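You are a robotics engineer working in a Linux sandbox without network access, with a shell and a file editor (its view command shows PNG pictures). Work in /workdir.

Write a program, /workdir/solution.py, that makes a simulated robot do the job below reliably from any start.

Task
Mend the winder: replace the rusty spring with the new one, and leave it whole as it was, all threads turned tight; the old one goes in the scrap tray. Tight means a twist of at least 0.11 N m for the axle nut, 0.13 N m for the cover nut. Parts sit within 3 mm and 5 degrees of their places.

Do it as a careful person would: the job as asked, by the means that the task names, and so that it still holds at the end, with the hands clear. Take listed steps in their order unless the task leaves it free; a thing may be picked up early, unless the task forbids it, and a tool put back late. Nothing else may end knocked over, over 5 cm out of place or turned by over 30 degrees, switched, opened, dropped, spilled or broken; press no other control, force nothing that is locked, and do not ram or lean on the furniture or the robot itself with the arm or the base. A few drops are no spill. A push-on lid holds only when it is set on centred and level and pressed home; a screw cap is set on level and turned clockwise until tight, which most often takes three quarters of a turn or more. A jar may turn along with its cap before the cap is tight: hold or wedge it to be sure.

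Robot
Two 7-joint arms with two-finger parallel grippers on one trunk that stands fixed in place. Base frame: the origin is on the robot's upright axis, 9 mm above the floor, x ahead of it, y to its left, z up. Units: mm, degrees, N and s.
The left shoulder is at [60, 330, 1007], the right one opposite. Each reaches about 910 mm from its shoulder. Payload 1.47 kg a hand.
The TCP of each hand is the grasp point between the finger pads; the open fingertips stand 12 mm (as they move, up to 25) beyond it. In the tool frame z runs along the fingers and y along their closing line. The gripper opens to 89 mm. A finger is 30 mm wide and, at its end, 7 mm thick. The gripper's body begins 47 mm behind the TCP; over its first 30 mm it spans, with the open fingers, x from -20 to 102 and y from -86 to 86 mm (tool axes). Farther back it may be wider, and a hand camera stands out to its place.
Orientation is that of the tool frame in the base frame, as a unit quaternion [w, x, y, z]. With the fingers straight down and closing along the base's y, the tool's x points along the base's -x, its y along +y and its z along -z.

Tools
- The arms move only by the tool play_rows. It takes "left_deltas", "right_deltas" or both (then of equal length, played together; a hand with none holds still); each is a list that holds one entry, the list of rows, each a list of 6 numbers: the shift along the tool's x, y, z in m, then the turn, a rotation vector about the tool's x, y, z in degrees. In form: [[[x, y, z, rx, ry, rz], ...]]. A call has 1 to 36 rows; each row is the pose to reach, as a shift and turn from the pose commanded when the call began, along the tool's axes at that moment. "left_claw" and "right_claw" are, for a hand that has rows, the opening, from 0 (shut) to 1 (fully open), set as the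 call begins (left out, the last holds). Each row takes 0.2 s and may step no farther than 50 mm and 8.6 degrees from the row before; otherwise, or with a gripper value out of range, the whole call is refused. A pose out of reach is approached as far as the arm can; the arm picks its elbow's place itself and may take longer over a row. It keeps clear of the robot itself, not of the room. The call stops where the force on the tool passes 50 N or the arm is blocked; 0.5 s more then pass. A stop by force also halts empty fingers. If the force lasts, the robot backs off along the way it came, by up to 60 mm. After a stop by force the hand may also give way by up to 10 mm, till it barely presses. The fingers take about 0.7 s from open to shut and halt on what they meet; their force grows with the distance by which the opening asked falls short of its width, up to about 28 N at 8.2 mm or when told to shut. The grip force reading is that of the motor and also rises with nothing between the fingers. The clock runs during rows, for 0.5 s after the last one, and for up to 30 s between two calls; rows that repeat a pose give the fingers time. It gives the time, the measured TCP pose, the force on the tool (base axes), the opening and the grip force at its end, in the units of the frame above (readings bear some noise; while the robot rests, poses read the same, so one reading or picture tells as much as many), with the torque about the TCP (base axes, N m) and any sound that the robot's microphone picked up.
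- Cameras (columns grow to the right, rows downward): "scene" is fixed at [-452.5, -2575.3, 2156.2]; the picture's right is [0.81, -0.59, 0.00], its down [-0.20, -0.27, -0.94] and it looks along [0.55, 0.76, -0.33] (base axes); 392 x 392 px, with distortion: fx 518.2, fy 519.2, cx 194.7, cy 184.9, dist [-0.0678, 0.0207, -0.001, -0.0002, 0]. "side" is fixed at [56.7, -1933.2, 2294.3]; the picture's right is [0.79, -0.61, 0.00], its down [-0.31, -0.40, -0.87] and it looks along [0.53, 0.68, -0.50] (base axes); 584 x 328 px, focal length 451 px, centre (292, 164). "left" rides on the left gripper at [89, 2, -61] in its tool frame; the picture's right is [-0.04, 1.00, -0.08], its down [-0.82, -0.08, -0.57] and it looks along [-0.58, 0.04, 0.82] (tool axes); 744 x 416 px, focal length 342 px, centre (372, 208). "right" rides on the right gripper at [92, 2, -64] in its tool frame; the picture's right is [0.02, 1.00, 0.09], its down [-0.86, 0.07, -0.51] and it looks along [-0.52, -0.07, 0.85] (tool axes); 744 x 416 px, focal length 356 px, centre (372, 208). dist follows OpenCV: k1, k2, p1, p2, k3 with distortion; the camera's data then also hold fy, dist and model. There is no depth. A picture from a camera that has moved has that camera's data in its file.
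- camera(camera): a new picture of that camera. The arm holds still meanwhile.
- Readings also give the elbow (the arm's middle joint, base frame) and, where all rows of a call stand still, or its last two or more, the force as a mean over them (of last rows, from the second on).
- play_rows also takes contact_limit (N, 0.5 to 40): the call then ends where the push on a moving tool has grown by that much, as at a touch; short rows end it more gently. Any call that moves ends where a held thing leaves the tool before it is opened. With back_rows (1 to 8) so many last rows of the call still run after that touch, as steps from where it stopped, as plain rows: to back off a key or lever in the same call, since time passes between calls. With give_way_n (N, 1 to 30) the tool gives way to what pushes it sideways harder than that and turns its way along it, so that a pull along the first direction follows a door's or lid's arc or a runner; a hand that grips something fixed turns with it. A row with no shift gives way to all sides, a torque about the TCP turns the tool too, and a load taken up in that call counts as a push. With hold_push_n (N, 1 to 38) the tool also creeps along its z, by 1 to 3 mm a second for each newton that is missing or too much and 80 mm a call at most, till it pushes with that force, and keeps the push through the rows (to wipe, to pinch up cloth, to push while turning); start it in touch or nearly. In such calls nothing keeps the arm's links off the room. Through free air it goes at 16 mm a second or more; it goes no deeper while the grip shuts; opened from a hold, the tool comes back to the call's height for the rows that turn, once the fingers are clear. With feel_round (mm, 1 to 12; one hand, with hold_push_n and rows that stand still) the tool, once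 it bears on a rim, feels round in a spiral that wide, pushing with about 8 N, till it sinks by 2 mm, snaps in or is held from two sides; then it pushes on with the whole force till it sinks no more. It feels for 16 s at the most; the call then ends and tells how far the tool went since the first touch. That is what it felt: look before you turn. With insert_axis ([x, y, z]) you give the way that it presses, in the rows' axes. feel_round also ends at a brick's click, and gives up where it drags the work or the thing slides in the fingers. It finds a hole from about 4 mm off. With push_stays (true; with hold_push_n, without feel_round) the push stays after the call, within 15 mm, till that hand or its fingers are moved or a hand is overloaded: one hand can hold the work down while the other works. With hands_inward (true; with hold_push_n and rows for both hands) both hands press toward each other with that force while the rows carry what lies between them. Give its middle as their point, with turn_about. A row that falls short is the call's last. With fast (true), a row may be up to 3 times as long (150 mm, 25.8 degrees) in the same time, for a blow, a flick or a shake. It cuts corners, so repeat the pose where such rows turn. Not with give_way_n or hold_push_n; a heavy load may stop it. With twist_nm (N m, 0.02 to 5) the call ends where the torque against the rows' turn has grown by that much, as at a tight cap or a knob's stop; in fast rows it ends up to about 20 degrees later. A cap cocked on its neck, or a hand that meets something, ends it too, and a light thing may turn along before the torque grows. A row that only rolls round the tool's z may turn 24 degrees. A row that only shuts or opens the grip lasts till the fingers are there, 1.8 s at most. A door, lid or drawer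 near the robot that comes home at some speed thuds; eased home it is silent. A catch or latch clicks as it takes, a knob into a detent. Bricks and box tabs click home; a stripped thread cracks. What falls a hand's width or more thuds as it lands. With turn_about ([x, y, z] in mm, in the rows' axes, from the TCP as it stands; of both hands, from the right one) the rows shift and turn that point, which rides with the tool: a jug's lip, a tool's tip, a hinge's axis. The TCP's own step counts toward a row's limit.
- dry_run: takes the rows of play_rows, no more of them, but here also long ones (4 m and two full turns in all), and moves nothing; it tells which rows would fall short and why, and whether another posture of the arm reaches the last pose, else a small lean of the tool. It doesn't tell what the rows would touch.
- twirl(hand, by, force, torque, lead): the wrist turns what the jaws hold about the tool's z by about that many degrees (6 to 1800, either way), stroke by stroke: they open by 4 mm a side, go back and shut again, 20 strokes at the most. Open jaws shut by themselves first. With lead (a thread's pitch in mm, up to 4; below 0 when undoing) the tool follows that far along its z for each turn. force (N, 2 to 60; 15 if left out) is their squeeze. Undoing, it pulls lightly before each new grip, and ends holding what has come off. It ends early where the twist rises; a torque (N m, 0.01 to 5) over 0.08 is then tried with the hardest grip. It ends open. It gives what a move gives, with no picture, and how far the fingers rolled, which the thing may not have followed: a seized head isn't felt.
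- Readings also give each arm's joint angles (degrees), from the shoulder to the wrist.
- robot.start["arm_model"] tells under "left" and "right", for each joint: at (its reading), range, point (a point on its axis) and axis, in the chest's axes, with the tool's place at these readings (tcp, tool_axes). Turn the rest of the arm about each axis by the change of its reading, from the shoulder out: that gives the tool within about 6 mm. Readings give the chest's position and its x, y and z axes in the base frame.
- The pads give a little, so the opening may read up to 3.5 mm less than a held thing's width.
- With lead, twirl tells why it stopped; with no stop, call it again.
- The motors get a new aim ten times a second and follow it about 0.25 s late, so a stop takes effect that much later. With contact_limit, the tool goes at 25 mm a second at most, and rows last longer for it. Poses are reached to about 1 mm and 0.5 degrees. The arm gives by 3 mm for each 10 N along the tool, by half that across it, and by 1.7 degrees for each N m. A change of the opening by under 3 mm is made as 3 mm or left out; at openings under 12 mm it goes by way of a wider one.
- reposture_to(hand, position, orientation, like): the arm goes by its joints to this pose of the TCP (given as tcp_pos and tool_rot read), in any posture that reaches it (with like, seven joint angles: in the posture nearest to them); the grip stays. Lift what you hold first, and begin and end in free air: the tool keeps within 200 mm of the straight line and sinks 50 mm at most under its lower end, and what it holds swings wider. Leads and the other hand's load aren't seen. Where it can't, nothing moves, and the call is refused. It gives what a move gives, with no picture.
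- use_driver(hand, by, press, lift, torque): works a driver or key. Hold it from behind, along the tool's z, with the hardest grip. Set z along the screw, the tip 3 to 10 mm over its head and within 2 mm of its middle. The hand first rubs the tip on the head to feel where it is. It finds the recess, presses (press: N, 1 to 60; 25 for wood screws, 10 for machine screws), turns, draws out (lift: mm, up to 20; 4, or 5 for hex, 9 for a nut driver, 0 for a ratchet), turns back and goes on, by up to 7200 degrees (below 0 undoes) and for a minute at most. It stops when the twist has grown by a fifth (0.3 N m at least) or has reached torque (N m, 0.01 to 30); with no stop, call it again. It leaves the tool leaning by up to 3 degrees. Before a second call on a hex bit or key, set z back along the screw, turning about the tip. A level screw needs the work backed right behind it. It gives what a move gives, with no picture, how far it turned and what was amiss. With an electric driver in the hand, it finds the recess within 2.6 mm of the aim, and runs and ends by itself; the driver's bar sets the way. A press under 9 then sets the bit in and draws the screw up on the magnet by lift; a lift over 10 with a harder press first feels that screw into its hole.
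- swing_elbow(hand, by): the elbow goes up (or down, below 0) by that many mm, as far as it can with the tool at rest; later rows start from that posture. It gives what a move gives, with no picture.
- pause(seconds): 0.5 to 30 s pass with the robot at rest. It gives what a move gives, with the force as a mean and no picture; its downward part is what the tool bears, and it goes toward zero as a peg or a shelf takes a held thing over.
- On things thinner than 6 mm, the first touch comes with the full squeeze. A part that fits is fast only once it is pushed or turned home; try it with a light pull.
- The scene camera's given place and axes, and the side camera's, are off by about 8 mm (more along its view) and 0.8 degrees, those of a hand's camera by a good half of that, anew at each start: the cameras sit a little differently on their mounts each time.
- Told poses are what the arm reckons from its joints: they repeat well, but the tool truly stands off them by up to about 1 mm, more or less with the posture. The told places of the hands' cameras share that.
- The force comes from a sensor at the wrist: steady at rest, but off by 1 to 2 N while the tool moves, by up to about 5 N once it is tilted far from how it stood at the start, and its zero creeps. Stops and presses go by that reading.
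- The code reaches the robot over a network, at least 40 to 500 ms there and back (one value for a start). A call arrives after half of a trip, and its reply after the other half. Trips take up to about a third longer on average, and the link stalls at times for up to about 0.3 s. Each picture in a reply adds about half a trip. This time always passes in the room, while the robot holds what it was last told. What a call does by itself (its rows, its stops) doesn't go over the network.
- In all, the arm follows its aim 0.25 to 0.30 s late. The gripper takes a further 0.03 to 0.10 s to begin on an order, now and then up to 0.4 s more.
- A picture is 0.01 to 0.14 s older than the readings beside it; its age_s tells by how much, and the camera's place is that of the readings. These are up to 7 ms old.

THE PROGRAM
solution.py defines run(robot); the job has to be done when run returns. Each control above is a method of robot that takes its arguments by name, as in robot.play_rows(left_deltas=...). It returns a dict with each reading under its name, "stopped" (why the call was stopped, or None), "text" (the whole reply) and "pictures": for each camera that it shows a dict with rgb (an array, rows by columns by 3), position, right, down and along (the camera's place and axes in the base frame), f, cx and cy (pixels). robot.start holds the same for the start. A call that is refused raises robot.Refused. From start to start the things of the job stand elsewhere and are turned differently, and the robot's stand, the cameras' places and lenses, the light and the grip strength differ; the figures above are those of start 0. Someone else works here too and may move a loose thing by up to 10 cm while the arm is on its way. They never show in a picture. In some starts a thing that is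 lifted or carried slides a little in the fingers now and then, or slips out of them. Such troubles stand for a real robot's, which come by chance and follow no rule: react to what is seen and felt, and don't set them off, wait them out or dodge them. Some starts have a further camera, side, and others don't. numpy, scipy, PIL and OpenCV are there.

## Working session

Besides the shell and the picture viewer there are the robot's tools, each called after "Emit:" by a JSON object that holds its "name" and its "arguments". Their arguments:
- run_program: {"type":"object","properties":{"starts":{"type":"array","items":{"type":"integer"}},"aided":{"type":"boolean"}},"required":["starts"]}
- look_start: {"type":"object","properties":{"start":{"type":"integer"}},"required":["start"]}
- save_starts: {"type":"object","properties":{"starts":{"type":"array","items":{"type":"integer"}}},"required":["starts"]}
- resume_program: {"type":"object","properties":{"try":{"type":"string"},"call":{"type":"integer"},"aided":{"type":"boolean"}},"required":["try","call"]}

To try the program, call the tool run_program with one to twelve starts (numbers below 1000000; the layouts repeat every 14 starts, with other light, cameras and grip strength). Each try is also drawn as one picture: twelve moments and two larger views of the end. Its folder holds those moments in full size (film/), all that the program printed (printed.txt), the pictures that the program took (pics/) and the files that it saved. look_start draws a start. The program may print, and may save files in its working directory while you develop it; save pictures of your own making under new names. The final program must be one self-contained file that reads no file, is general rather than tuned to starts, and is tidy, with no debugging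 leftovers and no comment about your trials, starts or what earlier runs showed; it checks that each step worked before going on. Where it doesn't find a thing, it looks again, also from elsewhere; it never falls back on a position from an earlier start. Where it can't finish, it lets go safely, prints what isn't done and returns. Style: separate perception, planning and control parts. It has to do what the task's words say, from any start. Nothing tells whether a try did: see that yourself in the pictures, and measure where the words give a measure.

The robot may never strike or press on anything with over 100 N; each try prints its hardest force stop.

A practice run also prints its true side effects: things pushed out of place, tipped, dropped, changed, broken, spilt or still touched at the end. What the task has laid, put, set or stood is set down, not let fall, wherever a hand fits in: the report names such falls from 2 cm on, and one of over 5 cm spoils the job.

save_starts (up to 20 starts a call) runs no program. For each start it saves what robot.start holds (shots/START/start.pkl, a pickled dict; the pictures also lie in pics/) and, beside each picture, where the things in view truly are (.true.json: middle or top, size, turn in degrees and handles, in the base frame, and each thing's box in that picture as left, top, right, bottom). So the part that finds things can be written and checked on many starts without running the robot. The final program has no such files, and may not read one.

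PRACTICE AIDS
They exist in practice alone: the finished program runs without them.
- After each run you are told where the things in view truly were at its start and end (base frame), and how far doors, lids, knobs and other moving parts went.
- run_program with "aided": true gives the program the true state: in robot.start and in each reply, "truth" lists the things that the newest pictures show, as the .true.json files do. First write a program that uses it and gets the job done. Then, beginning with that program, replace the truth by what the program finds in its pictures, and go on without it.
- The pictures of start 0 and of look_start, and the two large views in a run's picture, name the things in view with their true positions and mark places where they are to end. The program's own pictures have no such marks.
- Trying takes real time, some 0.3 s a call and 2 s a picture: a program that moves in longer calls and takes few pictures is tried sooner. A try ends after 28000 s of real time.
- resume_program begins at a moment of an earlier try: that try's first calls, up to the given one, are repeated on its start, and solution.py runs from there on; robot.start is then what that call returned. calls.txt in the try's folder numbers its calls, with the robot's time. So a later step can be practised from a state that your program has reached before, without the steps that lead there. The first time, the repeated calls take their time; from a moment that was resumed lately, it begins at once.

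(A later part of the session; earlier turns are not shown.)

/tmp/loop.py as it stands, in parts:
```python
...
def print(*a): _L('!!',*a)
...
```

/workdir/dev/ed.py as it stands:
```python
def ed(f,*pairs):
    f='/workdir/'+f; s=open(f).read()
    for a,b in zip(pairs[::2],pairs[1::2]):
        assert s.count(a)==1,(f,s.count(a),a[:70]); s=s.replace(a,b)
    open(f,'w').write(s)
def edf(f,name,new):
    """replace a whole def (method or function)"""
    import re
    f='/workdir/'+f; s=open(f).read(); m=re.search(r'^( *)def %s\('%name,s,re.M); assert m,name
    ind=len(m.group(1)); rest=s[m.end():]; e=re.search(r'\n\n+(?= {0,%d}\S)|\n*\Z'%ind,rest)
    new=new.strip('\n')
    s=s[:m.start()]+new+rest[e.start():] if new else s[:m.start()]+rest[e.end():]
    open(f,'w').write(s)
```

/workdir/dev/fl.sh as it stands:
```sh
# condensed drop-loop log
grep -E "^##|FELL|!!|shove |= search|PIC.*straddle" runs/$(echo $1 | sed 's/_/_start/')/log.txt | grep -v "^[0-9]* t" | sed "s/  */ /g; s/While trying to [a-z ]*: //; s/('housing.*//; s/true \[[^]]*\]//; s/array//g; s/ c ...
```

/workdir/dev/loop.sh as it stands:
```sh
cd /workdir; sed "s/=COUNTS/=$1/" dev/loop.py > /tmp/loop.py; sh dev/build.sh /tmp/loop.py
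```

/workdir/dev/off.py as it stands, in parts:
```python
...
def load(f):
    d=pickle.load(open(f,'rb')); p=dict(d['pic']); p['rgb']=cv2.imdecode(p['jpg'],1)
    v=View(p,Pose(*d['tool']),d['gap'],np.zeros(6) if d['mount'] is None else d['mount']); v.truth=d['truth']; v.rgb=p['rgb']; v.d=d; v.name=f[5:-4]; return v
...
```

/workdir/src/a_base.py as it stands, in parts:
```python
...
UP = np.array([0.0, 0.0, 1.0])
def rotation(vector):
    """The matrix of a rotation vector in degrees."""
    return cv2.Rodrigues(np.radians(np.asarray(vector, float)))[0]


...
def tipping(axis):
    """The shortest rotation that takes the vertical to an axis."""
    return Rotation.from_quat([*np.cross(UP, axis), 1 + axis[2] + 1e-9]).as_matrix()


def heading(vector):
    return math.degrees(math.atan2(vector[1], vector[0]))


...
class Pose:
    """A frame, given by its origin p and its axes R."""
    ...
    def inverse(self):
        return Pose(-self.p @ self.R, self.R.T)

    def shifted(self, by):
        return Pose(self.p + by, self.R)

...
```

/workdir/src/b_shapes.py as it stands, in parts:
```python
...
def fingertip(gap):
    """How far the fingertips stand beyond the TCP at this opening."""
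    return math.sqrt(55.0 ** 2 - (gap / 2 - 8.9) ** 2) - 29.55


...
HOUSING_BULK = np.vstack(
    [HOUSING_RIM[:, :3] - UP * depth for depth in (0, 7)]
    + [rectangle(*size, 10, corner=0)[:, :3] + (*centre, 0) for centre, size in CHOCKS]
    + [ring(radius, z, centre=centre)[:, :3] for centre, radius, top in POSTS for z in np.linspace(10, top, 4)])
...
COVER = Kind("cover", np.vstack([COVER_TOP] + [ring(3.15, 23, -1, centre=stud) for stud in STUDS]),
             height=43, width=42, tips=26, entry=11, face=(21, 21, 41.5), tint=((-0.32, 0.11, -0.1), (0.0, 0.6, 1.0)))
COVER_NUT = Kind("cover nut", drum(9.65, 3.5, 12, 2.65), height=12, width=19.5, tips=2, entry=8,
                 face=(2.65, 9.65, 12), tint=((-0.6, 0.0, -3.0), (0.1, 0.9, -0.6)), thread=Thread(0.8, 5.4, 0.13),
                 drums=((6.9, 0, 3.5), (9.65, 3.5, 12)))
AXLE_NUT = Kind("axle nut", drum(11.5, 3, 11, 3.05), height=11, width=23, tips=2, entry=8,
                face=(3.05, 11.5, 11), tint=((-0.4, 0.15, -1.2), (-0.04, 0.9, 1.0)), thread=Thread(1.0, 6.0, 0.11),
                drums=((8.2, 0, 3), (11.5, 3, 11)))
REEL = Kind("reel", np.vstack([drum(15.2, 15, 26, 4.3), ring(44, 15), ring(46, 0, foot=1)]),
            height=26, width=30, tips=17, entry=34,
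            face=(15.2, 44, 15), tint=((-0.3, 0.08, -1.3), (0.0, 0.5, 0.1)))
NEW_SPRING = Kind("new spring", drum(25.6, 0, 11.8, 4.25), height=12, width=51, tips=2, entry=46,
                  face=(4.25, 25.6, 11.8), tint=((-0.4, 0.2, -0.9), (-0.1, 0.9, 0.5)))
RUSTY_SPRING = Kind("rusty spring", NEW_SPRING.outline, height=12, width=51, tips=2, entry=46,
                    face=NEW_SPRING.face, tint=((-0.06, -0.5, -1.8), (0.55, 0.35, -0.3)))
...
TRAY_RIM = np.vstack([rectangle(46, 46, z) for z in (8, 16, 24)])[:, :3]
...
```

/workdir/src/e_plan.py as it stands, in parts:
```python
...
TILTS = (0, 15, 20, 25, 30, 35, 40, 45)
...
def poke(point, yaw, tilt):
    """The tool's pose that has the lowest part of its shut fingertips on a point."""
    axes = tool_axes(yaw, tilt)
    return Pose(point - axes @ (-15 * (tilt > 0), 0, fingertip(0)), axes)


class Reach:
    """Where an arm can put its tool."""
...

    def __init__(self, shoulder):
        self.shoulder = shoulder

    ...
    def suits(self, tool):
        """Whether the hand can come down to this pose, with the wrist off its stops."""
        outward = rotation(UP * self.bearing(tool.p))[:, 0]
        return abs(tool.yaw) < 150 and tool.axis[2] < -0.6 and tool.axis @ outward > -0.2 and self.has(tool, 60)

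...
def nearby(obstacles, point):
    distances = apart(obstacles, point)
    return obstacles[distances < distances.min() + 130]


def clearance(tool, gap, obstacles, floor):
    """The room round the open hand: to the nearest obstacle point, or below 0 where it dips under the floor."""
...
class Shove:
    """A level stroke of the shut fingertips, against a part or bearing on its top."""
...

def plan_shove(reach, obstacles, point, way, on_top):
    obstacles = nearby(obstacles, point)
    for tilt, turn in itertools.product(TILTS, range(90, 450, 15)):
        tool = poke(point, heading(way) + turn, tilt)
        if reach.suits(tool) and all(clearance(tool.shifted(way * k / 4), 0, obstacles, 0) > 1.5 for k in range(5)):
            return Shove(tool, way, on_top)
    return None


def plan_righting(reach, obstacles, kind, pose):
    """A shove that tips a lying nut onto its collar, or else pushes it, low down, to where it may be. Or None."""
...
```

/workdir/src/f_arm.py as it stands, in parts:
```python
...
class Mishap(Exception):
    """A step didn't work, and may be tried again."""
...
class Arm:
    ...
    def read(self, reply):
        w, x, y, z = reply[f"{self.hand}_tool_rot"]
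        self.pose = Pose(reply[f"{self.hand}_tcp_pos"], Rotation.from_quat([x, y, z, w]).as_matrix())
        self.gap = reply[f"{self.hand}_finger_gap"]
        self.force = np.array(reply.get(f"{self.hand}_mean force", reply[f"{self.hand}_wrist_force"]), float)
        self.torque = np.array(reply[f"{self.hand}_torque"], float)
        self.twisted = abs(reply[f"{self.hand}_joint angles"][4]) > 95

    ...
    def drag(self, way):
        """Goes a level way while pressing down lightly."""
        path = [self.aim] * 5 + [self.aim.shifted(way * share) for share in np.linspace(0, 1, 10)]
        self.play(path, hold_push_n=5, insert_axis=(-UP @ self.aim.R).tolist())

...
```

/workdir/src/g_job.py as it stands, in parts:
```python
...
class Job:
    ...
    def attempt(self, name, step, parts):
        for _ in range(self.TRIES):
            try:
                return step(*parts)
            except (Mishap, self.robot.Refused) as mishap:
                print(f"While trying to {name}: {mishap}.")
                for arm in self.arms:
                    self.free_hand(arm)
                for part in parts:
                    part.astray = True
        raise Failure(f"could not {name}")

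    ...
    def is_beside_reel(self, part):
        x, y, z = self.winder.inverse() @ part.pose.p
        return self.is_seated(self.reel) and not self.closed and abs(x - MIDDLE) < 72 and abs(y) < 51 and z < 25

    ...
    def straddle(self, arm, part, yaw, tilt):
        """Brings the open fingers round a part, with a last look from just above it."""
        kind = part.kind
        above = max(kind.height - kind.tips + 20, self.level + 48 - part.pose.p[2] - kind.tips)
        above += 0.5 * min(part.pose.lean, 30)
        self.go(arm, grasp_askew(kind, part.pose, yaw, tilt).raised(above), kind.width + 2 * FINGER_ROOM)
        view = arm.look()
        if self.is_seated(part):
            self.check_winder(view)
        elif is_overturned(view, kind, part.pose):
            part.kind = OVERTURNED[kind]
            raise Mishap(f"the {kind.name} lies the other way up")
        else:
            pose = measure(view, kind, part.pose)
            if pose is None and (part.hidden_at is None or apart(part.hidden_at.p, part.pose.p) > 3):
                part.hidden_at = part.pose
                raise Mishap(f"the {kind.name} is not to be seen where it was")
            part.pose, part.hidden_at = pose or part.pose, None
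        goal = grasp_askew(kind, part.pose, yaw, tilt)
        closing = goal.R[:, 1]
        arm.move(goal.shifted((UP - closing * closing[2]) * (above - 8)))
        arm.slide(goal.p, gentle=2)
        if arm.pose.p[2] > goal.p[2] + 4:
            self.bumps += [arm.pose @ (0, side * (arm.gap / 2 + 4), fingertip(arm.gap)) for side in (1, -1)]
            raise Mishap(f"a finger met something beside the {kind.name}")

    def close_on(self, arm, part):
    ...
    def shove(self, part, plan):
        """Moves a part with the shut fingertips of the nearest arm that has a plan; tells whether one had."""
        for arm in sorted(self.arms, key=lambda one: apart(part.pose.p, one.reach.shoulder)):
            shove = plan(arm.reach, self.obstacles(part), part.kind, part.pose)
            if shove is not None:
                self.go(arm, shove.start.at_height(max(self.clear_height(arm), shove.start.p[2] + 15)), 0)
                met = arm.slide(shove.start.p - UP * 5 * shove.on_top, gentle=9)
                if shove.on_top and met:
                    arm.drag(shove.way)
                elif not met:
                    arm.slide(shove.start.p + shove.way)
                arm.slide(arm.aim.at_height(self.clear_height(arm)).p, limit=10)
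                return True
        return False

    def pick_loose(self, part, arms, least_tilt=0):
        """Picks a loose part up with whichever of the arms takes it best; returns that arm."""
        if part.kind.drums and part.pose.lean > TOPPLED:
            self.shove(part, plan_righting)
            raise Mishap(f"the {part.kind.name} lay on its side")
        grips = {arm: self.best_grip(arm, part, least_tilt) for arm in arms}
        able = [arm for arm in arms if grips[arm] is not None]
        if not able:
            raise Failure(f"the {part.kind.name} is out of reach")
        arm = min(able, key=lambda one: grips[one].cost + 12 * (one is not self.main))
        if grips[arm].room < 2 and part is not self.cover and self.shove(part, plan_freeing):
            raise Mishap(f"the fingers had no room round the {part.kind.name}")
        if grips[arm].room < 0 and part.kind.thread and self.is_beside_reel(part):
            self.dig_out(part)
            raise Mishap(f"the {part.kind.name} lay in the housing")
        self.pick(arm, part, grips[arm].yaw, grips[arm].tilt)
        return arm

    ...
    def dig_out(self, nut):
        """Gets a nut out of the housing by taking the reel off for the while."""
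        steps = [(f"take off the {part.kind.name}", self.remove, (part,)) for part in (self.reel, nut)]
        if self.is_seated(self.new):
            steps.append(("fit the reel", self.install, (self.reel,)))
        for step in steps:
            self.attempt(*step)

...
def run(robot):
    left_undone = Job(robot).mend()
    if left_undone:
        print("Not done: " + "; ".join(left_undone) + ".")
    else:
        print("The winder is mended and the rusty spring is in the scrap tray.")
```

```bash
cd /workdir && sed -n 40,71p src/b_shapes.py; python - <<'E'
exec(open('/workdir/dev/ed.py').read())
edf('src/e_plan.py','plan_shove','''
def plan_shove(reach, obstacles, point, way, on_top):
    """The shove from a point that leaves the fingers ample room, or else just enough. Or None."""
    obstacles = nearby(obstacles, point)
    for room, tilt, aside, turn in itertools.product((4, 1.5), TILTS[::2], (0, 5, -5), range(90, 450, 15)):
        tool = poke(point, heading(way) + turn, tilt) @ Pose((0, aside, 0))
        if reach.suits(tool) and all(clearance(tool.shifted(way * k / 4), 0, obstacles, 0) > room for k in range(5)):
            return Shove(tool, way, on_top)
    return None
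''')
E
cat src/*.py > /tmp/sol.py; cat > dev/e7.py <<'E'
import sys,pickle,time,re,glob
exec(open('/tmp/sol.py').read())
np.set_printoptions(precision=1,suppress=True,linewidth=200)
def case(run,k,idx,mid,axis_yaw,plan,lean=90):
    d=pickle.load(open(f'/workdir/runs/{run.replace("_","_start")}/state{k:02d}.pkl','rb'))
    u=lambda q:Pose(q[0],np.array(q[1])); W=u(d['winder']); kinds=[COVER_NUT,COVER_NUT,COVER,AXLE_NUT,REEL,RUSTY_SPRING,NEW_SPRING]
    obs=np.vstack([W@HOUSING_BULK,u(d['tray'])@TRAY_RIM]+[u(q)@kd.outline[:,:3] for i,(q,kd) in enumerate(zip(d['parts'],kinds)) if i!=idx])
    kind=kinds[idx]; reach=Reach(np.array(d['arms'][0]['shoulder']))
    for ay in axis_yaw:
        R=tipping(rotation(UP*ay)[:,0]) if lean else np.eye(3); pose=Pose(np.array(mid)-R[:,2]*kind.height/2,R); t=time.time()
        s=plan(reach,obs,kind,pose)
        print(run,k,W.inverse()@mid,'axis',ay,s and (s.start.p,round(s.start.yaw),round(s.start.lean),s.way,'cos %.1f'%(s.way@pose.axis/np.linalg.norm(s.way))),'%.1fs'%(time.time()-t))
A=(0,90,180,270)
case('023_0',9,0,(672,131,745),A,plan_righting)
case('023_4',4,0,(656,90,750),A,plan_righting)
case('023_7',6,0,(670,148,750),A,plan_righting)
case('023_0',14,3,(698,101,751),A,plan_righting)
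case('023_4',11,3,(689,71,756),A,plan_righting)
case('023_11',22,3,(674,158,779),A,plan_righting)
case('023_9',5,0,(681,200.6,752),[0],plan_freeing,0)
E
python dev/e7.py
```

```text
    edges = np.vstack([ring(radius, z) for radius, *ends in drums for z in ends]
                      + [line(s * radius * side + UP * (foot + 1), s * radius * side + UP * (top - 1), s * side, 0, 1)
                         for radius, foot, top in drums for s in (1, -1)])
    rays = edges[:, None, :3] + np.arange(1.0, 20.0)[:, None] * eye / np.linalg.norm(eye)
    hidden = [(apart(rays, (0, 0)) < radius - 0.1) & (abs(2 * rays[..., 2] - foot - top) < top - foot - 0.2)
              for radius, foot, top in drums]
    return edges[~np.any(hidden, axis=(0, 2))]


def fingertip(gap):
    """How far the fingertips stand beyond the TCP at this opening."""
    return math.sqrt(55.0 ** 2 - (gap / 2 - 8.9) ** 2) - 29.55


def finger_boxes(gap, margin=0.0):
    """Boxes round the fingers and their knuckles in the tool frame, each as its three ranges."""
    tip, pad = fingertip(gap), gap / 2 - margin
    sizes = [(16.2 + margin, pad + 8 + 2 * margin, tip - 45, tip + margin), (19, pad + 32, tip - 75, tip - 36)]
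    return [((-x, x), sorted((s * pad, s * y)), (z0, z1)) for x, y, z0, z1 in sizes for s in (1, -1)]


def finger_outline(gap):
    """The edges of the fingers as the hand's camera sees them, in the tool frame."""
    tip, edges = fingertip(gap) - 0.6, []
    for s in (1, -1):
        pad, back = s * gap / 2, s * (gap / 2 + 6.72)
        edges += [
            line((-14.3, pad, tip - 34), (-14.3, pad, tip - 4), (-1, 0, 0), -1, 2),
            line((-12, pad, tip - 0.5), (12, pad, tip - 0.5), (0, 0, 1), -1, 2),
            line((16.2, pad + 2 * s, tip - 1.75), (16.2, back - 1.2 * s, tip - 1.75), (0, 0, 1), -1, 0.6),
            line((16.2, back, tip - 16), (16.2, back, tip - 4.5), (0, s, 0), -1, 1.5)]
    return np.vstack(edges)
023_0 9 [ 14.7 -62.5   9. ] axis 0 None 2.3s
023_0 9 [ 14.7 -62.5   9. ] axis 90 None 2.3s
023_0 9 [ 14.7 -62.5   9. ] axis 180 None 2.3s
023_0 9 [ 14.7 -62.5   9. ] axis 270 None 2.3s
023_4 4 [ 28.5 -64.3   8.7] axis 0 None 2.6s
023_4 4 [ 28.5 -64.3   8.7] axis 90 None 2.6s
023_4 4 [ 28.5 -64.3   8.7] axis 180 None 2.6s
023_4 4 [ 28.5 -64.3   8.7] axis 270 None 2.6s
023_7 6 [-64.7 -27.6   9.5] axis 0 (array([700. , 153. , 779.6]), 0, 0, array([-42.,   0.,   0.]), 'cos -1.0') 0.1s
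023_7 6 [-64.7 -27.6   9.5] axis 90 None 1.8s
023_7 6 [-64.7 -27.6   9.5] axis 180 None 1.9s
023_7 6 [-64.7 -27.6   9.5] axis 270 None 1.8s
023_0 14 [ 45.8 -37.1  14.8] axis 0 None 0.0s
023_0 14 [ 45.8 -37.1  14.8] axis 90 None 0.0s
023_0 14 [ 45.8 -37.1  14.8] axis 180 None 0.0s
023_0 14 [ 45.8 -37.1  14.8] axis 270 None 0.0s
023_4 11 [ 46.2 -32.1  14.2] axis 0 None 0.0s
023_4 11 [ 46.2 -32.1  14.2] axis 90 None 0.0s
023_4 11 [ 46.2 -32.1  14.2] axis 180 None 0.0s
023_4 11 [ 46.2 -32.1  14.2] axis 270 None 0.0s
023_11 22 [-26.4 -48.6  27.1] axis 0 (array([704.3, 160.9, 809.5]), 15, 0, array([-40.6, -10.9,   0. ]), 'cos -1.0') 0.4s
023_11 22 [-26.4 -48.6  27.1] axis 90 None 1.3s
023_11 22 [-26.4 -48.6  27.1] axis 180 None 1.2s
023_11 22 [-26.4 -48.6  27.1] axis 270 None 1.2s
023_9 5 [-62.4 -55.2   5.6] axis 0 (array([673.9, 198.2, 786.4]), -120, 20, array([ 7.8, 29. ,  0. ]), 'cos 0.0') 0.2s
```

```bash
cd /workdir && python - <<'E'
exec(open('/workdir/dev/ed.py').read())
edf('src/e_plan.py','plan_shove','''
def plan_shove(reach, obstacles, point, way, on_top):
    """The shove from a point that leaves the fingers ample room, or else just enough. Or None."""
    obstacles = nearby(obstacles, point)
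    shifts = ((0, 0, 0), (10, 0, 0), (-10, 0, 0), (0, 5, 0), (0, -5, 0))
    for room, tilt, shift, turn in itertools.product((4, 1), TILTS[::2], shifts, range(90, 450, 15)):
        tool = poke(point, heading(way) + turn, tilt) @ Pose(shift)
        if reach.suits(tool) and all(clearance(tool.shifted(way * k / 4), 0, obstacles, 0) > room for k in range(5)):
            return Shove(tool, way, on_top)
    return None
''')
E
cat src/*.py > /tmp/sol.py; python dev/e7.py
```

```text
023_0 9 [ 14.7 -62.5   9. ] axis 0 None 3.9s
023_0 9 [ 14.7 -62.5   9. ] axis 90 None 3.9s
023_0 9 [ 14.7 -62.5   9. ] axis 180 None 3.8s
023_0 9 [ 14.7 -62.5   9. ] axis 270 None 3.8s
023_4 4 [ 28.5 -64.3   8.7] axis 0 None 4.4s
023_4 4 [ 28.5 -64.3   8.7] axis 90 None 4.4s
023_4 4 [ 28.5 -64.3   8.7] axis 180 None 4.4s
023_4 4 [ 28.5 -64.3   8.7] axis 270 None 4.5s
023_7 6 [-64.7 -27.6   9.5] axis 0 (array([703.9, 162.5, 786.6]), 75, 20, array([-42.,   0.,   0.]), 'cos -1.0') 0.1s
023_7 6 [-64.7 -27.6   9.5] axis 90 (array([700. , 163. , 777.9]), 90, 20, array([-42.,   0.,   0.]), 'cos 0.0') 0.2s
023_7 6 [-64.7 -27.6   9.5] axis 180 (array([700. , 163. , 777.9]), 90, 20, array([-42.,   0.,   0.]), 'cos 1.0') 3.0s
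023_7 6 [-64.7 -27.6   9.5] axis 270 (array([700. , 163. , 777.9]), 90, 20, array([-42.,   0.,   0.]), 'cos 0.0') 3.0s
023_0 14 [ 45.8 -37.1  14.8] axis 0 None 0.0s
023_0 14 [ 45.8 -37.1  14.8] axis 90 None 0.0s
023_0 14 [ 45.8 -37.1  14.8] axis 180 None 0.0s
023_0 14 [ 45.8 -37.1  14.8] axis 270 None 0.0s
023_4 11 [ 46.2 -32.1  14.2] axis 0 None 0.0s
023_4 11 [ 46.2 -32.1  14.2] axis 90 None 0.0s
023_4 11 [ 46.2 -32.1  14.2] axis 180 None 0.0s
023_4 11 [ 46.2 -32.1  14.2] axis 270 None 0.0s
023_11 22 [-26.4 -48.6  27.1] axis 0 (array([696.5, 145. , 816.5]), -120, 20, array([-42.,   0.,   0.]), 'cos -1.0') 0.1s
023_11 22 [-26.4 -48.6  27.1] axis 90 (array([705.8, 168.6, 816.5]), -45, 20, array([-29.7, -29.7,   0. ]), 'cos -0.7') 0.3s
023_11 22 [-26.4 -48.6  27.1] axis 180 None 2.1s
023_11 22 [-26.4 -48.6  27.1] axis 270 None 2.1s
023_9 5 [-62.4 -55.2   5.6] axis 0 (array([676. , 209.3, 782.7]), 120, 0, array([ 7.8, 29. ,  0. ]), 'cos 0.0') 0.2s
```

```bash
cd /workdir && python - <<'E'
exec(open('/workdir/dev/ed.py').read())
ed('src/e_plan.py','((0, 0, 0), (10, 0, 0), (-10, 0, 0), (0, 5, 0), (0, -5, 0))','((0, 0, 0), (0, 5, 0), (0, -5, 0), (13, 0, 0), (-13, 0, 0))')
ed('src/g_job.py','''            self.shove(part, plan_righting)
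''','''            if not self.shove(part, plan_righting) and self.is_beside_reel(part):
                self.dig_out(part)
''','''                if shove.on_top and met:
                    arm.drag(shove.way)
''','''                if arm.pose.p[2] > shove.start.p[2] + 5:
                    self.note_bump(arm)
                elif shove.on_top and met:
                    arm.drag(shove.way)
''','''            self.bumps += [arm.pose @ (0, side * (arm.gap / 2 + 4), fingertip(arm.gap)) for side in (1, -1)]
            raise Mishap(f"a finger met something beside the {kind.name}")
''','''            self.note_bump(arm)
            raise Mishap(f"a finger met something beside the {kind.name}")

    def note_bump(self, arm):
        self.bumps += [arm.pose @ (0, side * (arm.gap / 2 + 4), fingertip(arm.gap)) for side in (1, -1)]
''')
E
cat src/*.py > /tmp/sol.py; python dev/e7.py | cut -c1-150; sh dev/loop.sh "[10,0,0,10,0,0,0]"
```

```text
023_0 9 [ 14.7 -62.5   9. ] axis 0 None 3.8s
023_0 9 [ 14.7 -62.5   9. ] axis 90 None 3.8s
023_0 9 [ 14.7 -62.5   9. ] axis 180 None 3.8s
023_0 9 [ 14.7 -62.5   9. ] axis 270 None 3.8s
023_4 4 [ 28.5 -64.3   8.7] axis 0 None 4.2s
023_4 4 [ 28.5 -64.3   8.7] axis 90 None 4.1s
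023_4 4 [ 28.5 -64.3   8.7] axis 180 None 4.2s
023_4 4 [ 28.5 -64.3   8.7] axis 270 None 4.2s
023_7 6 [-64.7 -27.6   9.5] axis 0 (array([708.9, 163.5, 787.6]), 60, 20, array([-42.,   0.,   0.]), 'cos -1.0') 0.1s
023_7 6 [-64.7 -27.6   9.5] axis 90 (array([708.9, 163.5, 779. ]), 60, 20, array([-42.,   0.,   0.]), 'cos 0.0') 0.2s
023_7 6 [-64.7 -27.6   9.5] axis 180 (array([708.9, 163.5, 779. ]), 60, 20, array([-42.,   0.,   0.]), 'cos 1.0') 2.8s
023_7 6 [-64.7 -27.6   9.5] axis 270 (array([708.9, 163.5, 779. ]), 60, 20, array([-42.,   0.,   0.]), 'cos 0.0') 2.9s
023_0 14 [ 45.8 -37.1  14.8] axis 0 None 0.0s
023_0 14 [ 45.8 -37.1  14.8] axis 90 None 0.0s
023_0 14 [ 45.8 -37.1  14.8] axis 180 None 0.0s
023_0 14 [ 45.8 -37.1  14.8] axis 270 None 0.0s
023_4 11 [ 46.2 -32.1  14.2] axis 0 None 0.0s
023_4 11 [ 46.2 -32.1  14.2] axis 90 None 0.0s
023_4 11 [ 46.2 -32.1  14.2] axis 180 None 0.0s
023_4 11 [ 46.2 -32.1  14.2] axis 270 None 0.0s
023_11 22 [-26.4 -48.6  27.1] axis 0 (array([691.4, 145.4, 817.6]), -135, 20, array([-42.,   0.,   0.]), 'cos -1.0') 0.1s
023_11 22 [-26.4 -48.6  27.1] axis 90 (array([707.8, 166.6, 817.6]), -45, 20, array([-29.7, -29.7,   0. ]), 'cos -0.7') 0.1s
023_11 22 [-26.4 -48.6  27.1] axis 180 None 2.0s
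023_11 22 [-26.4 -48.6  27.1] axis 270 None 2.1s
023_9 5 [-62.4 -55.2   5.6] axis 0 (array([681. , 213.6, 782.7]), 90, 0, array([ 7.8, 29. ,  0. ]), 'cos 0.0') 0.2s
2008 solution.py
```

Emit:
{"name": "run_program", "arguments": {"starts": [0,4,7,9,11,2], "aided": true}}

```text
start 0: the program ran to its end; ended at 1049 s after 508 calls; force stops 0; side effects: none; picture: runs/027_start0/film.png
truly, at the start (base frame, mm): new spring middle [815.0, -34.0, 742.0], turned -58.0 degrees; winder cover middle [734.0, 125.0, 773.0], turned -88.0 degrees; cover nut middle [691.0, 186.0, 781.0], turned -88.0 degrees; cover nut middle [776.0, 64.0, 781.0], turned 180.0 degrees; winder scrap top [733.0, -119.0, 740.0], turned 111.0 degrees; winder work board middle [694.0, 124.0, 733.0], turned -88.0 degrees; winder housing middle [734.0, 125.0, 761.0], turned -88.0 degrees; scrap tray middle [733.0, -119.0, 748.0], turned 111.0 degrees
truly, at the end (base frame, mm): new spring middle [815.0, -34.0, 742.0], turned -58.0 degrees; strap reel middle [608.0, 162.0, 749.0], turned -89.0 degrees; guide roller middle [705.0, 75.0, 752.0], turned -42.0 degrees; guide roller middle [737.0, 76.0, 752.0], turned -91.0 degrees; winder cover middle [735.0, 302.0, 757.0], turned -88.0 degrees; axle nut middle [711.0, 185.0, 745.0], turned -126.0 degrees; cover nut middle [650.0, 104.0, 745.0], turned -93.0 degrees; cover nut middle [678.0, 7.0, 742.0], turned 82.0 degrees; rusty spring middle [734.0, 147.0, 746.0], turned -87.0 degrees; winder scrap top [733.0, -119.0, 740.0], turned 111.0 degrees; winder housing middle [734.0, 126.0, 761.0], turned -89.0 degrees; winder work board middle [694.0, 124.0, 733.0], turned -88.0 degrees; shutter winder leaflet middle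 [1007.0, 113.0, 853.0], turned -89.0 degrees; scrap tray middle [733.0, -119.0, 748.0], turned 111.0 degrees
|cove 90 FAIL(v39) |axle 90 0 FAIL(v112)

start 4: the program ran to its end; ended at 962 s after 568 calls; force stops 0; side effects: none; picture: runs/027_start4/film.png
truly, at the start (base frame, mm): new spring middle [821.0, -20.0, 747.0], turned -89.0 degrees; winder cover middle [720.0, 97.0, 779.0], turned -90.0 degrees; cover nut middle [679.0, 159.0, 786.0], turned -90.0 degrees; cover nut middle [761.0, 35.0, 788.0], turned -132.0 degrees; winder scrap top [692.0, -150.0, 745.0], turned -98.0 degrees; scrap tray middle [692.0, -150.0, 753.0], turned -98.0 degrees; winder work board middle [680.0, 97.0, 738.0], turned -90.0 degrees
truly, at the end (base frame, mm): new spring middle [821.0, -20.0, 747.0], turned -88.0 degrees; strap reel middle [721.0, 119.0, 770.0], turned -90.0 degrees; guide roller middle [691.0, 47.0, 757.0], turned -91.0 degrees; guide roller middle [723.0, 47.0, 757.0], turned -90.0 degrees; winder cover middle [722.0, 274.0, 763.0], turned -90.0 degrees; axle nut middle [727.0, 189.0, 752.0], turned -170.0 degrees; cover nut middle [610.0, 149.0, 747.0], turned 20.0 degrees; cover nut middle [578.0, -11.0, 747.0], turned 170.0 degrees; winder scrap top [693.0, -150.0, 745.0], turned -98.0 degrees; winder work board middle [681.0, 97.0, 738.0], turned -90.0 degrees; winder housing middle [721.0, 97.0, 766.0], turned -90.0 degrees; scrap tray middle [693.0, -150.0, 753.0], turned -98.0 degrees; shutter winder leaflet middle [968.0, 132.0, 859.0], turned -93.0 degrees
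|cove 0 90 0 0 0 0 0 90 0 0 |axle 23 0 0 0 0 0 65 FAIL(v129)

start 7: the program ran to its end; ended at 1140 s after 625 calls; force stops 0; side effects: none; picture: runs/027_start7/film.png
truly, at the start (base frame, mm): new spring middle [725.0, -86.0, 748.0], turned 164.0 degrees; winder cover middle [708.0, 66.0, 779.0], turned -83.0 degrees; cover nut middle [660.0, 122.0, 788.0], turned -34.0 degrees; cover nut middle [756.0, 9.0, 787.0], turned -83.0 degrees; winder scrap top [752.0, -179.0, 746.0], turned 12.0 degrees; scrap tray middle [752.0, -179.0, 754.0], turned 12.0 degrees; winder work board middle [669.0, 61.0, 739.0], turned -83.0 degrees; winder housing middle [708.0, 66.0, 767.0], turned -83.0 degrees
truly, at the end (base frame, mm): new spring middle [725.0, -87.0, 748.0], turned 164.0 degrees; strap reel middle [706.0, 87.0, 771.0], turned -85.0 degrees; guide roller middle [685.0, 12.0, 758.0], turned -85.0 degrees; guide roller middle [716.0, 16.0, 758.0], turned -84.0 degrees; winder cover middle [722.0, 301.0, 763.0], turned -85.0 degrees; axle nut middle [699.0, 170.0, 753.0], turned -5.0 degrees; cover nut middle [646.0, 40.0, 751.0], turned 105.0 degrees; cover nut middle [588.0, -128.0, 748.0], turned -84.0 degrees; winder scrap top [752.0, -179.0, 746.0], turned 12.0 degrees; winder work board middle [669.0, 61.0, 739.0], turned -83.0 degrees; winder housing middle [709.0, 65.0, 767.0], turned -83.0 degrees; scrap tray middle [752.0, -179.0, 754.0], turned 12.0 degrees; shutter winder leaflet middle [1015.0, 3.0, 859.0], turned -77.0 degrees
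|cove 0 0 0 0 0 0 0 FAIL(v69) |axle 0 0 180 0 0 0 22 0 0 90 FAIL(v147)

start 9: the program ran to its end; ended at 1148 s after 629 calls; force stops 0; side effects: none; picture: runs/027_start9/film.png
truly, at the start (base frame, mm): new spring middle [624.0, 75.0, 752.0], turned -121.0 degrees; winder cover middle [745.0, 123.0, 784.0], turned -83.0 degrees; cover nut middle [697.0, 180.0, 792.0], turned 61.0 degrees; cover nut middle [793.0, 66.0, 791.0], turned 52.0 degrees; winder scrap top [744.0, -140.0, 750.0], turned 168.0 degrees; winder work board middle [705.0, 118.0, 743.0], turned -83.0 degrees; winder housing middle [745.0, 123.0, 771.0], turned -83.0 degrees
truly, at the end (base frame, mm): new spring middle [625.0, 74.0, 752.0], turned -121.0 degrees; strap reel middle [743.0, 145.0, 775.0], turned -84.0 degrees; guide roller middle [722.0, 70.0, 762.0], turned -85.0 degrees; guide roller middle [754.0, 74.0, 762.0], turned -84.0 degrees; winder cover middle [718.0, 306.0, 767.0], turned -91.0 degrees; axle nut middle [684.0, 209.0, 751.0], turned -163.0 degrees; cover nut middle [715.0, 204.0, 752.0], turned -151.0 degrees; cover nut middle [625.0, -77.0, 752.0], turned -102.0 degrees; winder scrap top [745.0, -140.0, 750.0], turned 168.0 degrees; winder housing middle [746.0, 123.0, 771.0], turned -83.0 degrees; winder work board middle [706.0, 118.0, 743.0], turned -83.0 degrees; scrap tray middle [745.0, -140.0, 758.0], turned 168.0 degrees; shutter winder leaflet middle [1028.0, 114.0, 864.0], turned -78.0 degrees
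|cove 180 0 0 0 0 0 0 0 0 FAIL(v67) |axle 0 0 0 0 22 180 30 0 0 0

start 11: the program ran to its end; ended at 933 s after 542 calls; force stops 0; side effects: none; picture: runs/027_start11/film.png
truly, at the start (base frame, mm): new spring middle [694.0, -20.0, 758.0], turned 87.0 degrees; winder cover middle [723.0, 113.0, 789.0], turned -88.0 degrees; cover nut middle [680.0, 173.0, 797.0], turned -88.0 degrees; cover nut middle [766.0, 53.0, 798.0], turned 100.0 degrees; winder scrap top [732.0, -128.0, 756.0], turned 104.0 degrees; scrap tray middle [732.0, -128.0, 764.0], turned 104.0 degrees; winder work board middle [683.0, 112.0, 749.0], turned -88.0 degrees; winder housing middle [723.0, 113.0, 777.0], turned -88.0 degrees
truly, at the end (base frame, mm): new spring middle [694.0, -20.0, 758.0], turned 87.0 degrees; strap reel middle [600.0, 66.0, 765.0], turned -88.0 degrees; guide roller middle [696.0, 61.0, 768.0], turned -36.0 degrees; guide roller middle [728.0, 63.0, 768.0], turned -88.0 degrees; winder cover middle [588.0, 202.0, 773.0], turned -89.0 degrees; axle nut middle [685.0, 82.0, 761.0], turned -155.0 degrees; cover nut middle [640.0, -60.0, 758.0], turned 155.0 degrees; rusty spring middle [723.0, 134.0, 762.0], turned -88.0 degrees; winder scrap top [733.0, -129.0, 756.0], turned 104.0 degrees; winder housing middle [724.0, 113.0, 777.0], turned -88.0 degrees; winder work board middle [684.0, 111.0, 749.0], turned -88.0 degrees; scrap tray middle [733.0, -129.0, 764.0], turned 104.0 degrees; shutter winder leaflet middle [1027.0, 84.0, 870.0], turned -104.0 degrees
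|cove 0 0 0 90 180 180 0 0 90 0 |axle 180 FAIL(v106)

start 2: the program ran to its end; ended at 1309 s after 660 calls; force stops 0; side effects: none; picture: runs/027_start2/film.png
truly, at the start (base frame, mm): new spring middle [705.0, -38.0, 753.0], turned 76.0 degrees; winder cover middle [726.0, 116.0, 785.0], turned -89.0 degrees; cover nut middle [683.0, 177.0, 792.0], turned -89.0 degrees; winder scrap top [705.0, -140.0, 751.0], turned 7.0 degrees; winder work board middle [685.0, 115.0, 744.0], turned -89.0 degrees; scrap tray middle [705.0, -140.0, 759.0], turned 7.0 degrees; winder housing middle [726.0, 116.0, 773.0], turned -89.0 degrees
truly, at the end (base frame, mm): new spring middle [705.0, -38.0, 753.0], turned 76.0 degrees; strap reel middle [599.0, 143.0, 760.0], turned -84.0 degrees; guide roller middle [697.0, 65.0, 763.0], turned -89.0 degrees; guide roller middle [729.0, 65.0, 763.0], turned -89.0 degrees; winder cover middle [726.0, 293.0, 769.0], turned -89.0 degrees; axle nut middle [632.0, 27.0, 753.0], turned 150.0 degrees; cover nut middle [620.0, 76.0, 753.0], turned 52.0 degrees; cover nut middle [571.0, 49.0, 753.0], turned 45.0 degrees; rusty spring middle [725.0, 137.0, 757.0], turned -88.0 degrees; winder scrap top [705.0, -140.0, 751.0], turned 7.0 degrees; winder work board middle [685.0, 115.0, 744.0], turned -89.0 degrees; winder housing middle [725.0, 116.0, 773.0], turned -89.0 degrees; scrap tray middle [705.0, -140.0, 759.0], turned 7.0 degrees; shutter winder leaflet middle [1026.0, 94.0, 865.0], turned -78.0 degrees
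|cove 0 0 0 0 0 0 90 0 0 0 |axle 0 0 24 0 0 0 180 0 180 180
```

```bash
cd /workdir && for r in 0 4 7 9 11; do echo "== $r"; sh dev/fl.sh 027_$r 9000 | grep FAILURE | sed 's/ shove plan_righting None ; shove plan_righting None ;/ NOPLAN/g; s/!! the [a-z]* nut lay on its side. ;//g; s/= search [a-z]* nut/S/g; s/!! the fingers had no room round the [a-z]* nut. ;//g' | cut -c1-800; done
```

```text
== 0
## 3 drop cover nut call 80 ; FELL cover nut 90 [36. -79.9 2.7] ; S [649.2 108.6 745.5] y120.3 l88.2  y-88 tilt 90 ERR [-5.8 -0.4 6.5] ; shove plan_righting (([671.4, 87.6, 776. ]), 'y-90 l0', ([-29.7, 29.7, 0. ])) ; S [648.9 108.3 743.8] y73.6 l89.7  y-88 tilt 90 ERR [-6.1 -0.7 4.8] ; shove plan_righting (([663.5, 117.1, 783.9]), 'y-135 l20', ([-29.7, -29.7, 0. ])) ; S [649.3 108.6 745.2] y-90.0 l89.4  y-88 tilt 90 ERR [-5.7 -0.4 6.2] ; shove plan_righting (([670.3, 134.9, 767.2]), 'y90 l0', ([-21. , -36.4, 0. ])) ; S [649.2 108.8 745.4] y-83.0 l89.8  y-88 tilt 90 ERR [-5.8 -0.2 6.4] ; shove plan_righting (([661.3, 119.6, 775.2]), 'y-120 l20', ([-21. , -36.4, 0. ])) ; S [649.6 108.6 745.9] y-91.1 l89.1  y-88 tilt 90 ERR [-5.4 -0.4 6.9] ; shove plan_righting (([661.6, 119.4, 775.3]), 'y-12
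## 11 drop axle nut call 388 ; FELL axle nut 0 [-38.1 -22.6 3.1] ; S [710.7 184.8 738.5] y-0.0 l0.0  y-126 tilt 0 ERR [0.7 -0.2 -1. ] ; shove plan_freeing None ; shove plan_freeing None ;394 PIC v079 str ;!! a finger met something beside the axle nut. ; S [711.7 185.1 740.2] y0.0 l0.0  y-126 tilt 0 ERR [0.7 0.1 0.7] ; shove plan_freeing None ; shove plan_freeing None ;404 PIC v082 str ;!! a finger met something beside the axle nut. ; S [711.5 185.1 740.2] y0.0 l0.0  y-126 tilt 0 ERR [0.5 0.1 0.7] ; shove plan_freeing None ; shove plan_freeing None ;414 PIC v085 str ;!! a finger met something beside the axle nut. ; S [711.4 185.1 740.3] y0.0 l0.0  y-126 tilt 0 ERR [0.4 0.1 0.8] ; shove plan_freeing None ; shove plan_freeing None ;424 PIC v088 str ;!! a finger met something beside the axle n
== 4
## 23 drop axle nut call 484 ; FELL axle nut 65 [-69.9 5.9 5.5] ;(none x6)  S [726.8 184.9 748. ] y64.1 l66.7  y-170 tilt 65 ERR [-0.2 -4.1 1.5] ; NOPLAN(none x2)  S [727. 183.9 749.4] y84.9 l66.0  y-170 tilt 65 ERR [-0. -5.1 2.9] ; NOPLAN(none x2)  S [726.8 184.1 748.6] y62.3 l65.9  y-170 tilt 65 ERR [-0.2 -4.9 2.1] ; NOPLAN(none x2)  S [727.1 184. 750.3] y99.9 l66.2  y-170 tilt 65 ERR [0.1 -5. 3.8] ; NOPLAN(none x2)  S [727.1 184.1 749.5] y79.6 l65.7  y-170 tilt 65 ERR [0.1 -4.9 3. ] ; NOPLAN(none x2)  S [679.6 196. 760.2] y111.1 l81.3  y-170 tilt 65 ERR [-47.4 7. 13.7] ; shove plan_righting (([670.2, 175.4, 793.4]), 'y-0 l40', ([21. , 36.4, 0. ])) ;(none x6)  S [727.1 183.8 750.3] y69.9 l66.3  y-170 tilt 65 ERR [0.1 -5.2 3.8] ; NOPLAN(none x2)  S [727. 184. 748.9] y106.2 l65.8  y-170 ti
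== 7
## 9 drop cover nut call 170 ; FELL cover nut 0 [-12.8 -39.8 40.4] ; S [663.4 94.6 778.5] y0.0 l0.0  y174 tilt 0 ERR [-0.6 -0.4 -2.5] ; shove plan_freeing (([663.4, 94.6, 815.2]), 'y-60 l0', ([-39. , -22.5, 0. ])) ;(none x2)  S [640.5 79.9 750.1] y-100.6 l89.3  y110 tilt 90 ERR [5.5 1.9 5.1] ; shove plan_righting (([614.5, 103.4, 771.6]), 'y15 l0', ([10.9, -40.6, 0. ])) ;(none x2)  S [642.7 76.8 748.8] y106.8 l89.5  y111 tilt 90 ERR [5.7 1.8 3.8] ; shove plan_righting (([624.5, 102.4, 771.5]), 'y-75 l0', ([10.9, -40.6, 0. ])) ;(none x2)  S [652. 41.4 749.4] y-71.1 l89.3  y105 tilt 90 ERR [6. 1.4 4.4] ; NOPLAN(none x2)  S [652.1 41.4 750.2] y94.9 l89.1  y105 tilt 90 ERR [6.1 1.4 5.2] ; NOPLAN(none x2)  S [652. 41.4 750. ] y98.8 l89.0  y105 tilt 90 ERR [6. 1.4 5. ] ; NOPLAN(none x2)  S [652.
## 23 clear axle nut call 555 ; FELL axle nut 90 [-0.2 -26.7 38.6] ;(none x6)  S [683.8 84.7 783.7] y-80.0 l89.3  y97 tilt 90 ERR [4.8 0.7 4.2] ; shove plan_righting (([678.3, 54. , 803.7]), 'y-90 l0', ([0., 42., 0.])) ;(none x2)  S [698.4 164.5 752.3] y-4.8 l89.7  y-5 tilt 90 ERR [-0.6 -5.5 4.8] ; NOPLAN S [697.6 165. 751.6] y165.0 l88.6  y-5 tilt 90 ERR [-1.4 -5. 4.1] ; NOPLAN(none x2)  S [698.2 165.1 753.2] y63.2 l84.8  y-5 tilt 90 ERR [-0.8 -4.9 5.7] ; NOPLAN(none x2)  S [698.8 165.5 751.1] y13.5 l86.0  y-5 tilt 90 ERR [-0.2 -4.5 3.6] ; NOPLAN(none x2)  S [697.2 165.3 753.9] y5.9 l85.5  y-5 tilt 90 ERR [-1.8 -4.7 6.4] ; NOPLAN S [697.8 164.9 752.4] y9.4 l88.8  y-5 tilt 90 ERR [-1.2 -5.1 4.9] ; NOPLAN(none x2)  S [697.3 165.3 751.3] y6.1 l85.4  y-5 tilt 90 ERR [-1.7 -4.7 3.8] ; NOPLAN S
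== 9
## 11 drop cover nut call 204 ; FELL cover nut 0 [-37.9 -13.9 39.5] ; S [727.2 181.5 786. ] y-0.7 l4.9  y-153 tilt 0 ERR [2.2 0.5 -0. ] ; shove plan_freeing (([726.2, 181.1, 822.7]), 'y-135 l0', ([-22.5, 39. , 0. ])) ; S [715.1 204.3 745.2] y-0.7 l0.0  y-151 tilt 0 ERR [1.1 0.3 -0.8] ; shove plan_freeing (([724. , 219.7, 791.7]), 'y60 l20', ([0., 45., 0.])) ; S [715.2 204.4 745.9] y-0.7 l0.0  y-151 tilt 0 ERR [1.2 0.4 -0.1] ; shove plan_freeing (([724.1, 219.9, 791.7]), 'y60 l20', ([0., 45., 0.])) ; S [715.3 204.5 746. ] y-0.7 l0.0  y-151 tilt 0 ERR [1.3 0.5 0. ] ; shove plan_freeing (([724.2, 220. , 791.7]), 'y60 l20', ([0., 45., 0.])) ; S [715.3 204.4 746.2] y-0.7 l0.0  y-151 tilt 0 ERR [1.3 0.4 0.2] ; shove plan_freeing (([724.2, 219.9, 791.7]), 'y60 l20', ([0., 45., 0.])) ; S [714.8 20
== 11
## 19 take off the axle nut call 425 ; shove plan_freeing (([700.7, 80.8, 787.8]), 'y-0 l0', ([29. , 7.8, 0. ])) ; S [687.4 81.2 751.9] y0.0 l0.0  y-153 tilt 180 ERR [0.4 -0.8 -3.6] ; shove plan_freeing None ; shove plan_freeing None ;436 PIC v076 str ;!! the axle nut lies the other way up. ; = search^ axle nut [687.6 81.3 754.6] y0.0 l0.0  y-153 tilt 180 ERR [0.6 -0.7 -0.9] ; shove plan_freeing None ; shove plan_freeing None ;444 PIC v079 str ;!! the axle nut is caught. ; = search^ axle nut [686. 82.1 754.8] y-0.2 l5.0  y-155 tilt 180 ERR [1. -0.9 -0.7] ; shove plan_freeing None ; shove plan_freeing None ;462 PIC v082 str ;!! a finger met something beside the axle nut. ; = search^ axle nut [685.5 81.7 753.2] y0.0 l0.0  y-155 tilt 180 ERR [0.5 -1.3 -2.3] ; shove plan_freeing None ; shove p
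```

```bash
cd /workdir && grep -H -E "slipped out|not as it was gripped" runs/*/log.txt runs/019*/printed.txt | sed 's/runs.//; s/.log.txt//; s/While trying to//' | cut -c1-120 | head -50; grep -l "leaves the tool\|left the tool\|slipped" runs/*/log.txt | wc -l; for r in 014 026 027 023 022; do echo $r $(cat runs/${r}_*/log.txt | grep -c -E "slide<lay_down|press<put_on|slide<lower|DROP"); done
```

```text
014_start10:!!  fit the new spring: the new spring slipped out.
014_start2:!!  lay the rusty spring in the scrap tray: the rusty spring slipped out.
014_start6:!!  take off the reel: the reel slipped out.
014_start6:!!  take off the reel: the reel slipped out.
014_start6:!!  take off the reel: the reel slipped out.
014_start6:!!  fit the cover nut: the cover nut slipped out.
014_start7:!!  fit the reel: the reel slipped out.
017_start11:!!  fit the cover nut: the cover nut slipped out.
017_start11:!!  fit the cover nut: the cover nut slipped out.
017_start11:!!  fit the cover nut: the cover nut slipped out.
018_start0:!!  take off the cover nut: the cover nut slipped out.
018_start0:!!  take off the cover: the cover slipped out.
018_start0:!!  fit the cover: the cover slipped out.
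018_start1:!!  take off the cover: the cover slipped out.
018_start1:!!  take off the cover: the cover slipped out.
018_start1:!!  take off the axle nut: the axle nut slipped out.
018_start1:!!  take off the rusty spring: the rusty spring slipped out.
018_start11:!!  take off the cover: the cover slipped out.
018_start11:!!  lay the rusty spring in the scrap tray: the rusty spring slipped out.
018_start11:!!  fit the axle nut: the axle nut slipped out.
018_start17:!!  take off the cover: the cover slipped out.
018_start17:!!  take off the reel: the reel slipped out.
018_start17:!!  fit the axle nut: the axle nut slipped out.
018_start17:!!  fit the cover: the cover slipped out.
018_start18:!!  take off the axle nut: the axle nut slipped out.
018_start18:!!  take off the reel: the reel slipped out.
018_start18:!!  lay the rusty spring in the scrap tray: the rusty spring slipped out.
018_start18:!!  fit the new spring: the new spring slipped out.
018_start21:!!  take off the rusty spring: the rusty spring slipped out.
018_start21:!!  lay the rusty spring in the scrap tray: the rusty spring slipped out.
018_start21:!!  fit the new spring: the new spring slipped out.
018_start21:!!  fit the new spring: the new spring slipped out.
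018_start24:!!  take off the axle nut: the axle nut slipped out.
018_start24:!!  take off the reel: the reel slipped out.
018_start24:!!  take off the reel: the reel slipped out.
018_start24:!!  take off the rusty spring: the rusty spring slipped out.
018_start3:!!  take off the cover nut: the cover nut slipped out.
018_start4:!!  take off the cover nut: the cover nut slipped out.
018_start4:!!  take off the axle nut: the axle nut slipped out.
018_start5:!!  take off the cover nut: the cover nut slipped out.
018_start5:!!  take off the cover nut: the cover nut slipped out.
018_start5:!!  take off the cover: the cover slipped out.
018_start5:!!  take off the cover: the cover slipped out.
018_start5:!!  fit the cover: the cover slipped out.
018_start6:!!  take off the cover nut: the cover nut slipped out.
018_start9:!!  take off the axle nut: the axle nut slipped out.
018_start9:!!  lay the rusty spring in the scrap tray: the rusty spring slipped out.
018_start9:!!  fit the axle nut: the axle nut slipped out.
018_start9:!!  fit the cover: the cover slipped out.
023_start4:!!  drop axle nut: the axle nut slipped out.
26
014 180
026 60
027 123
023 155
022 74
```

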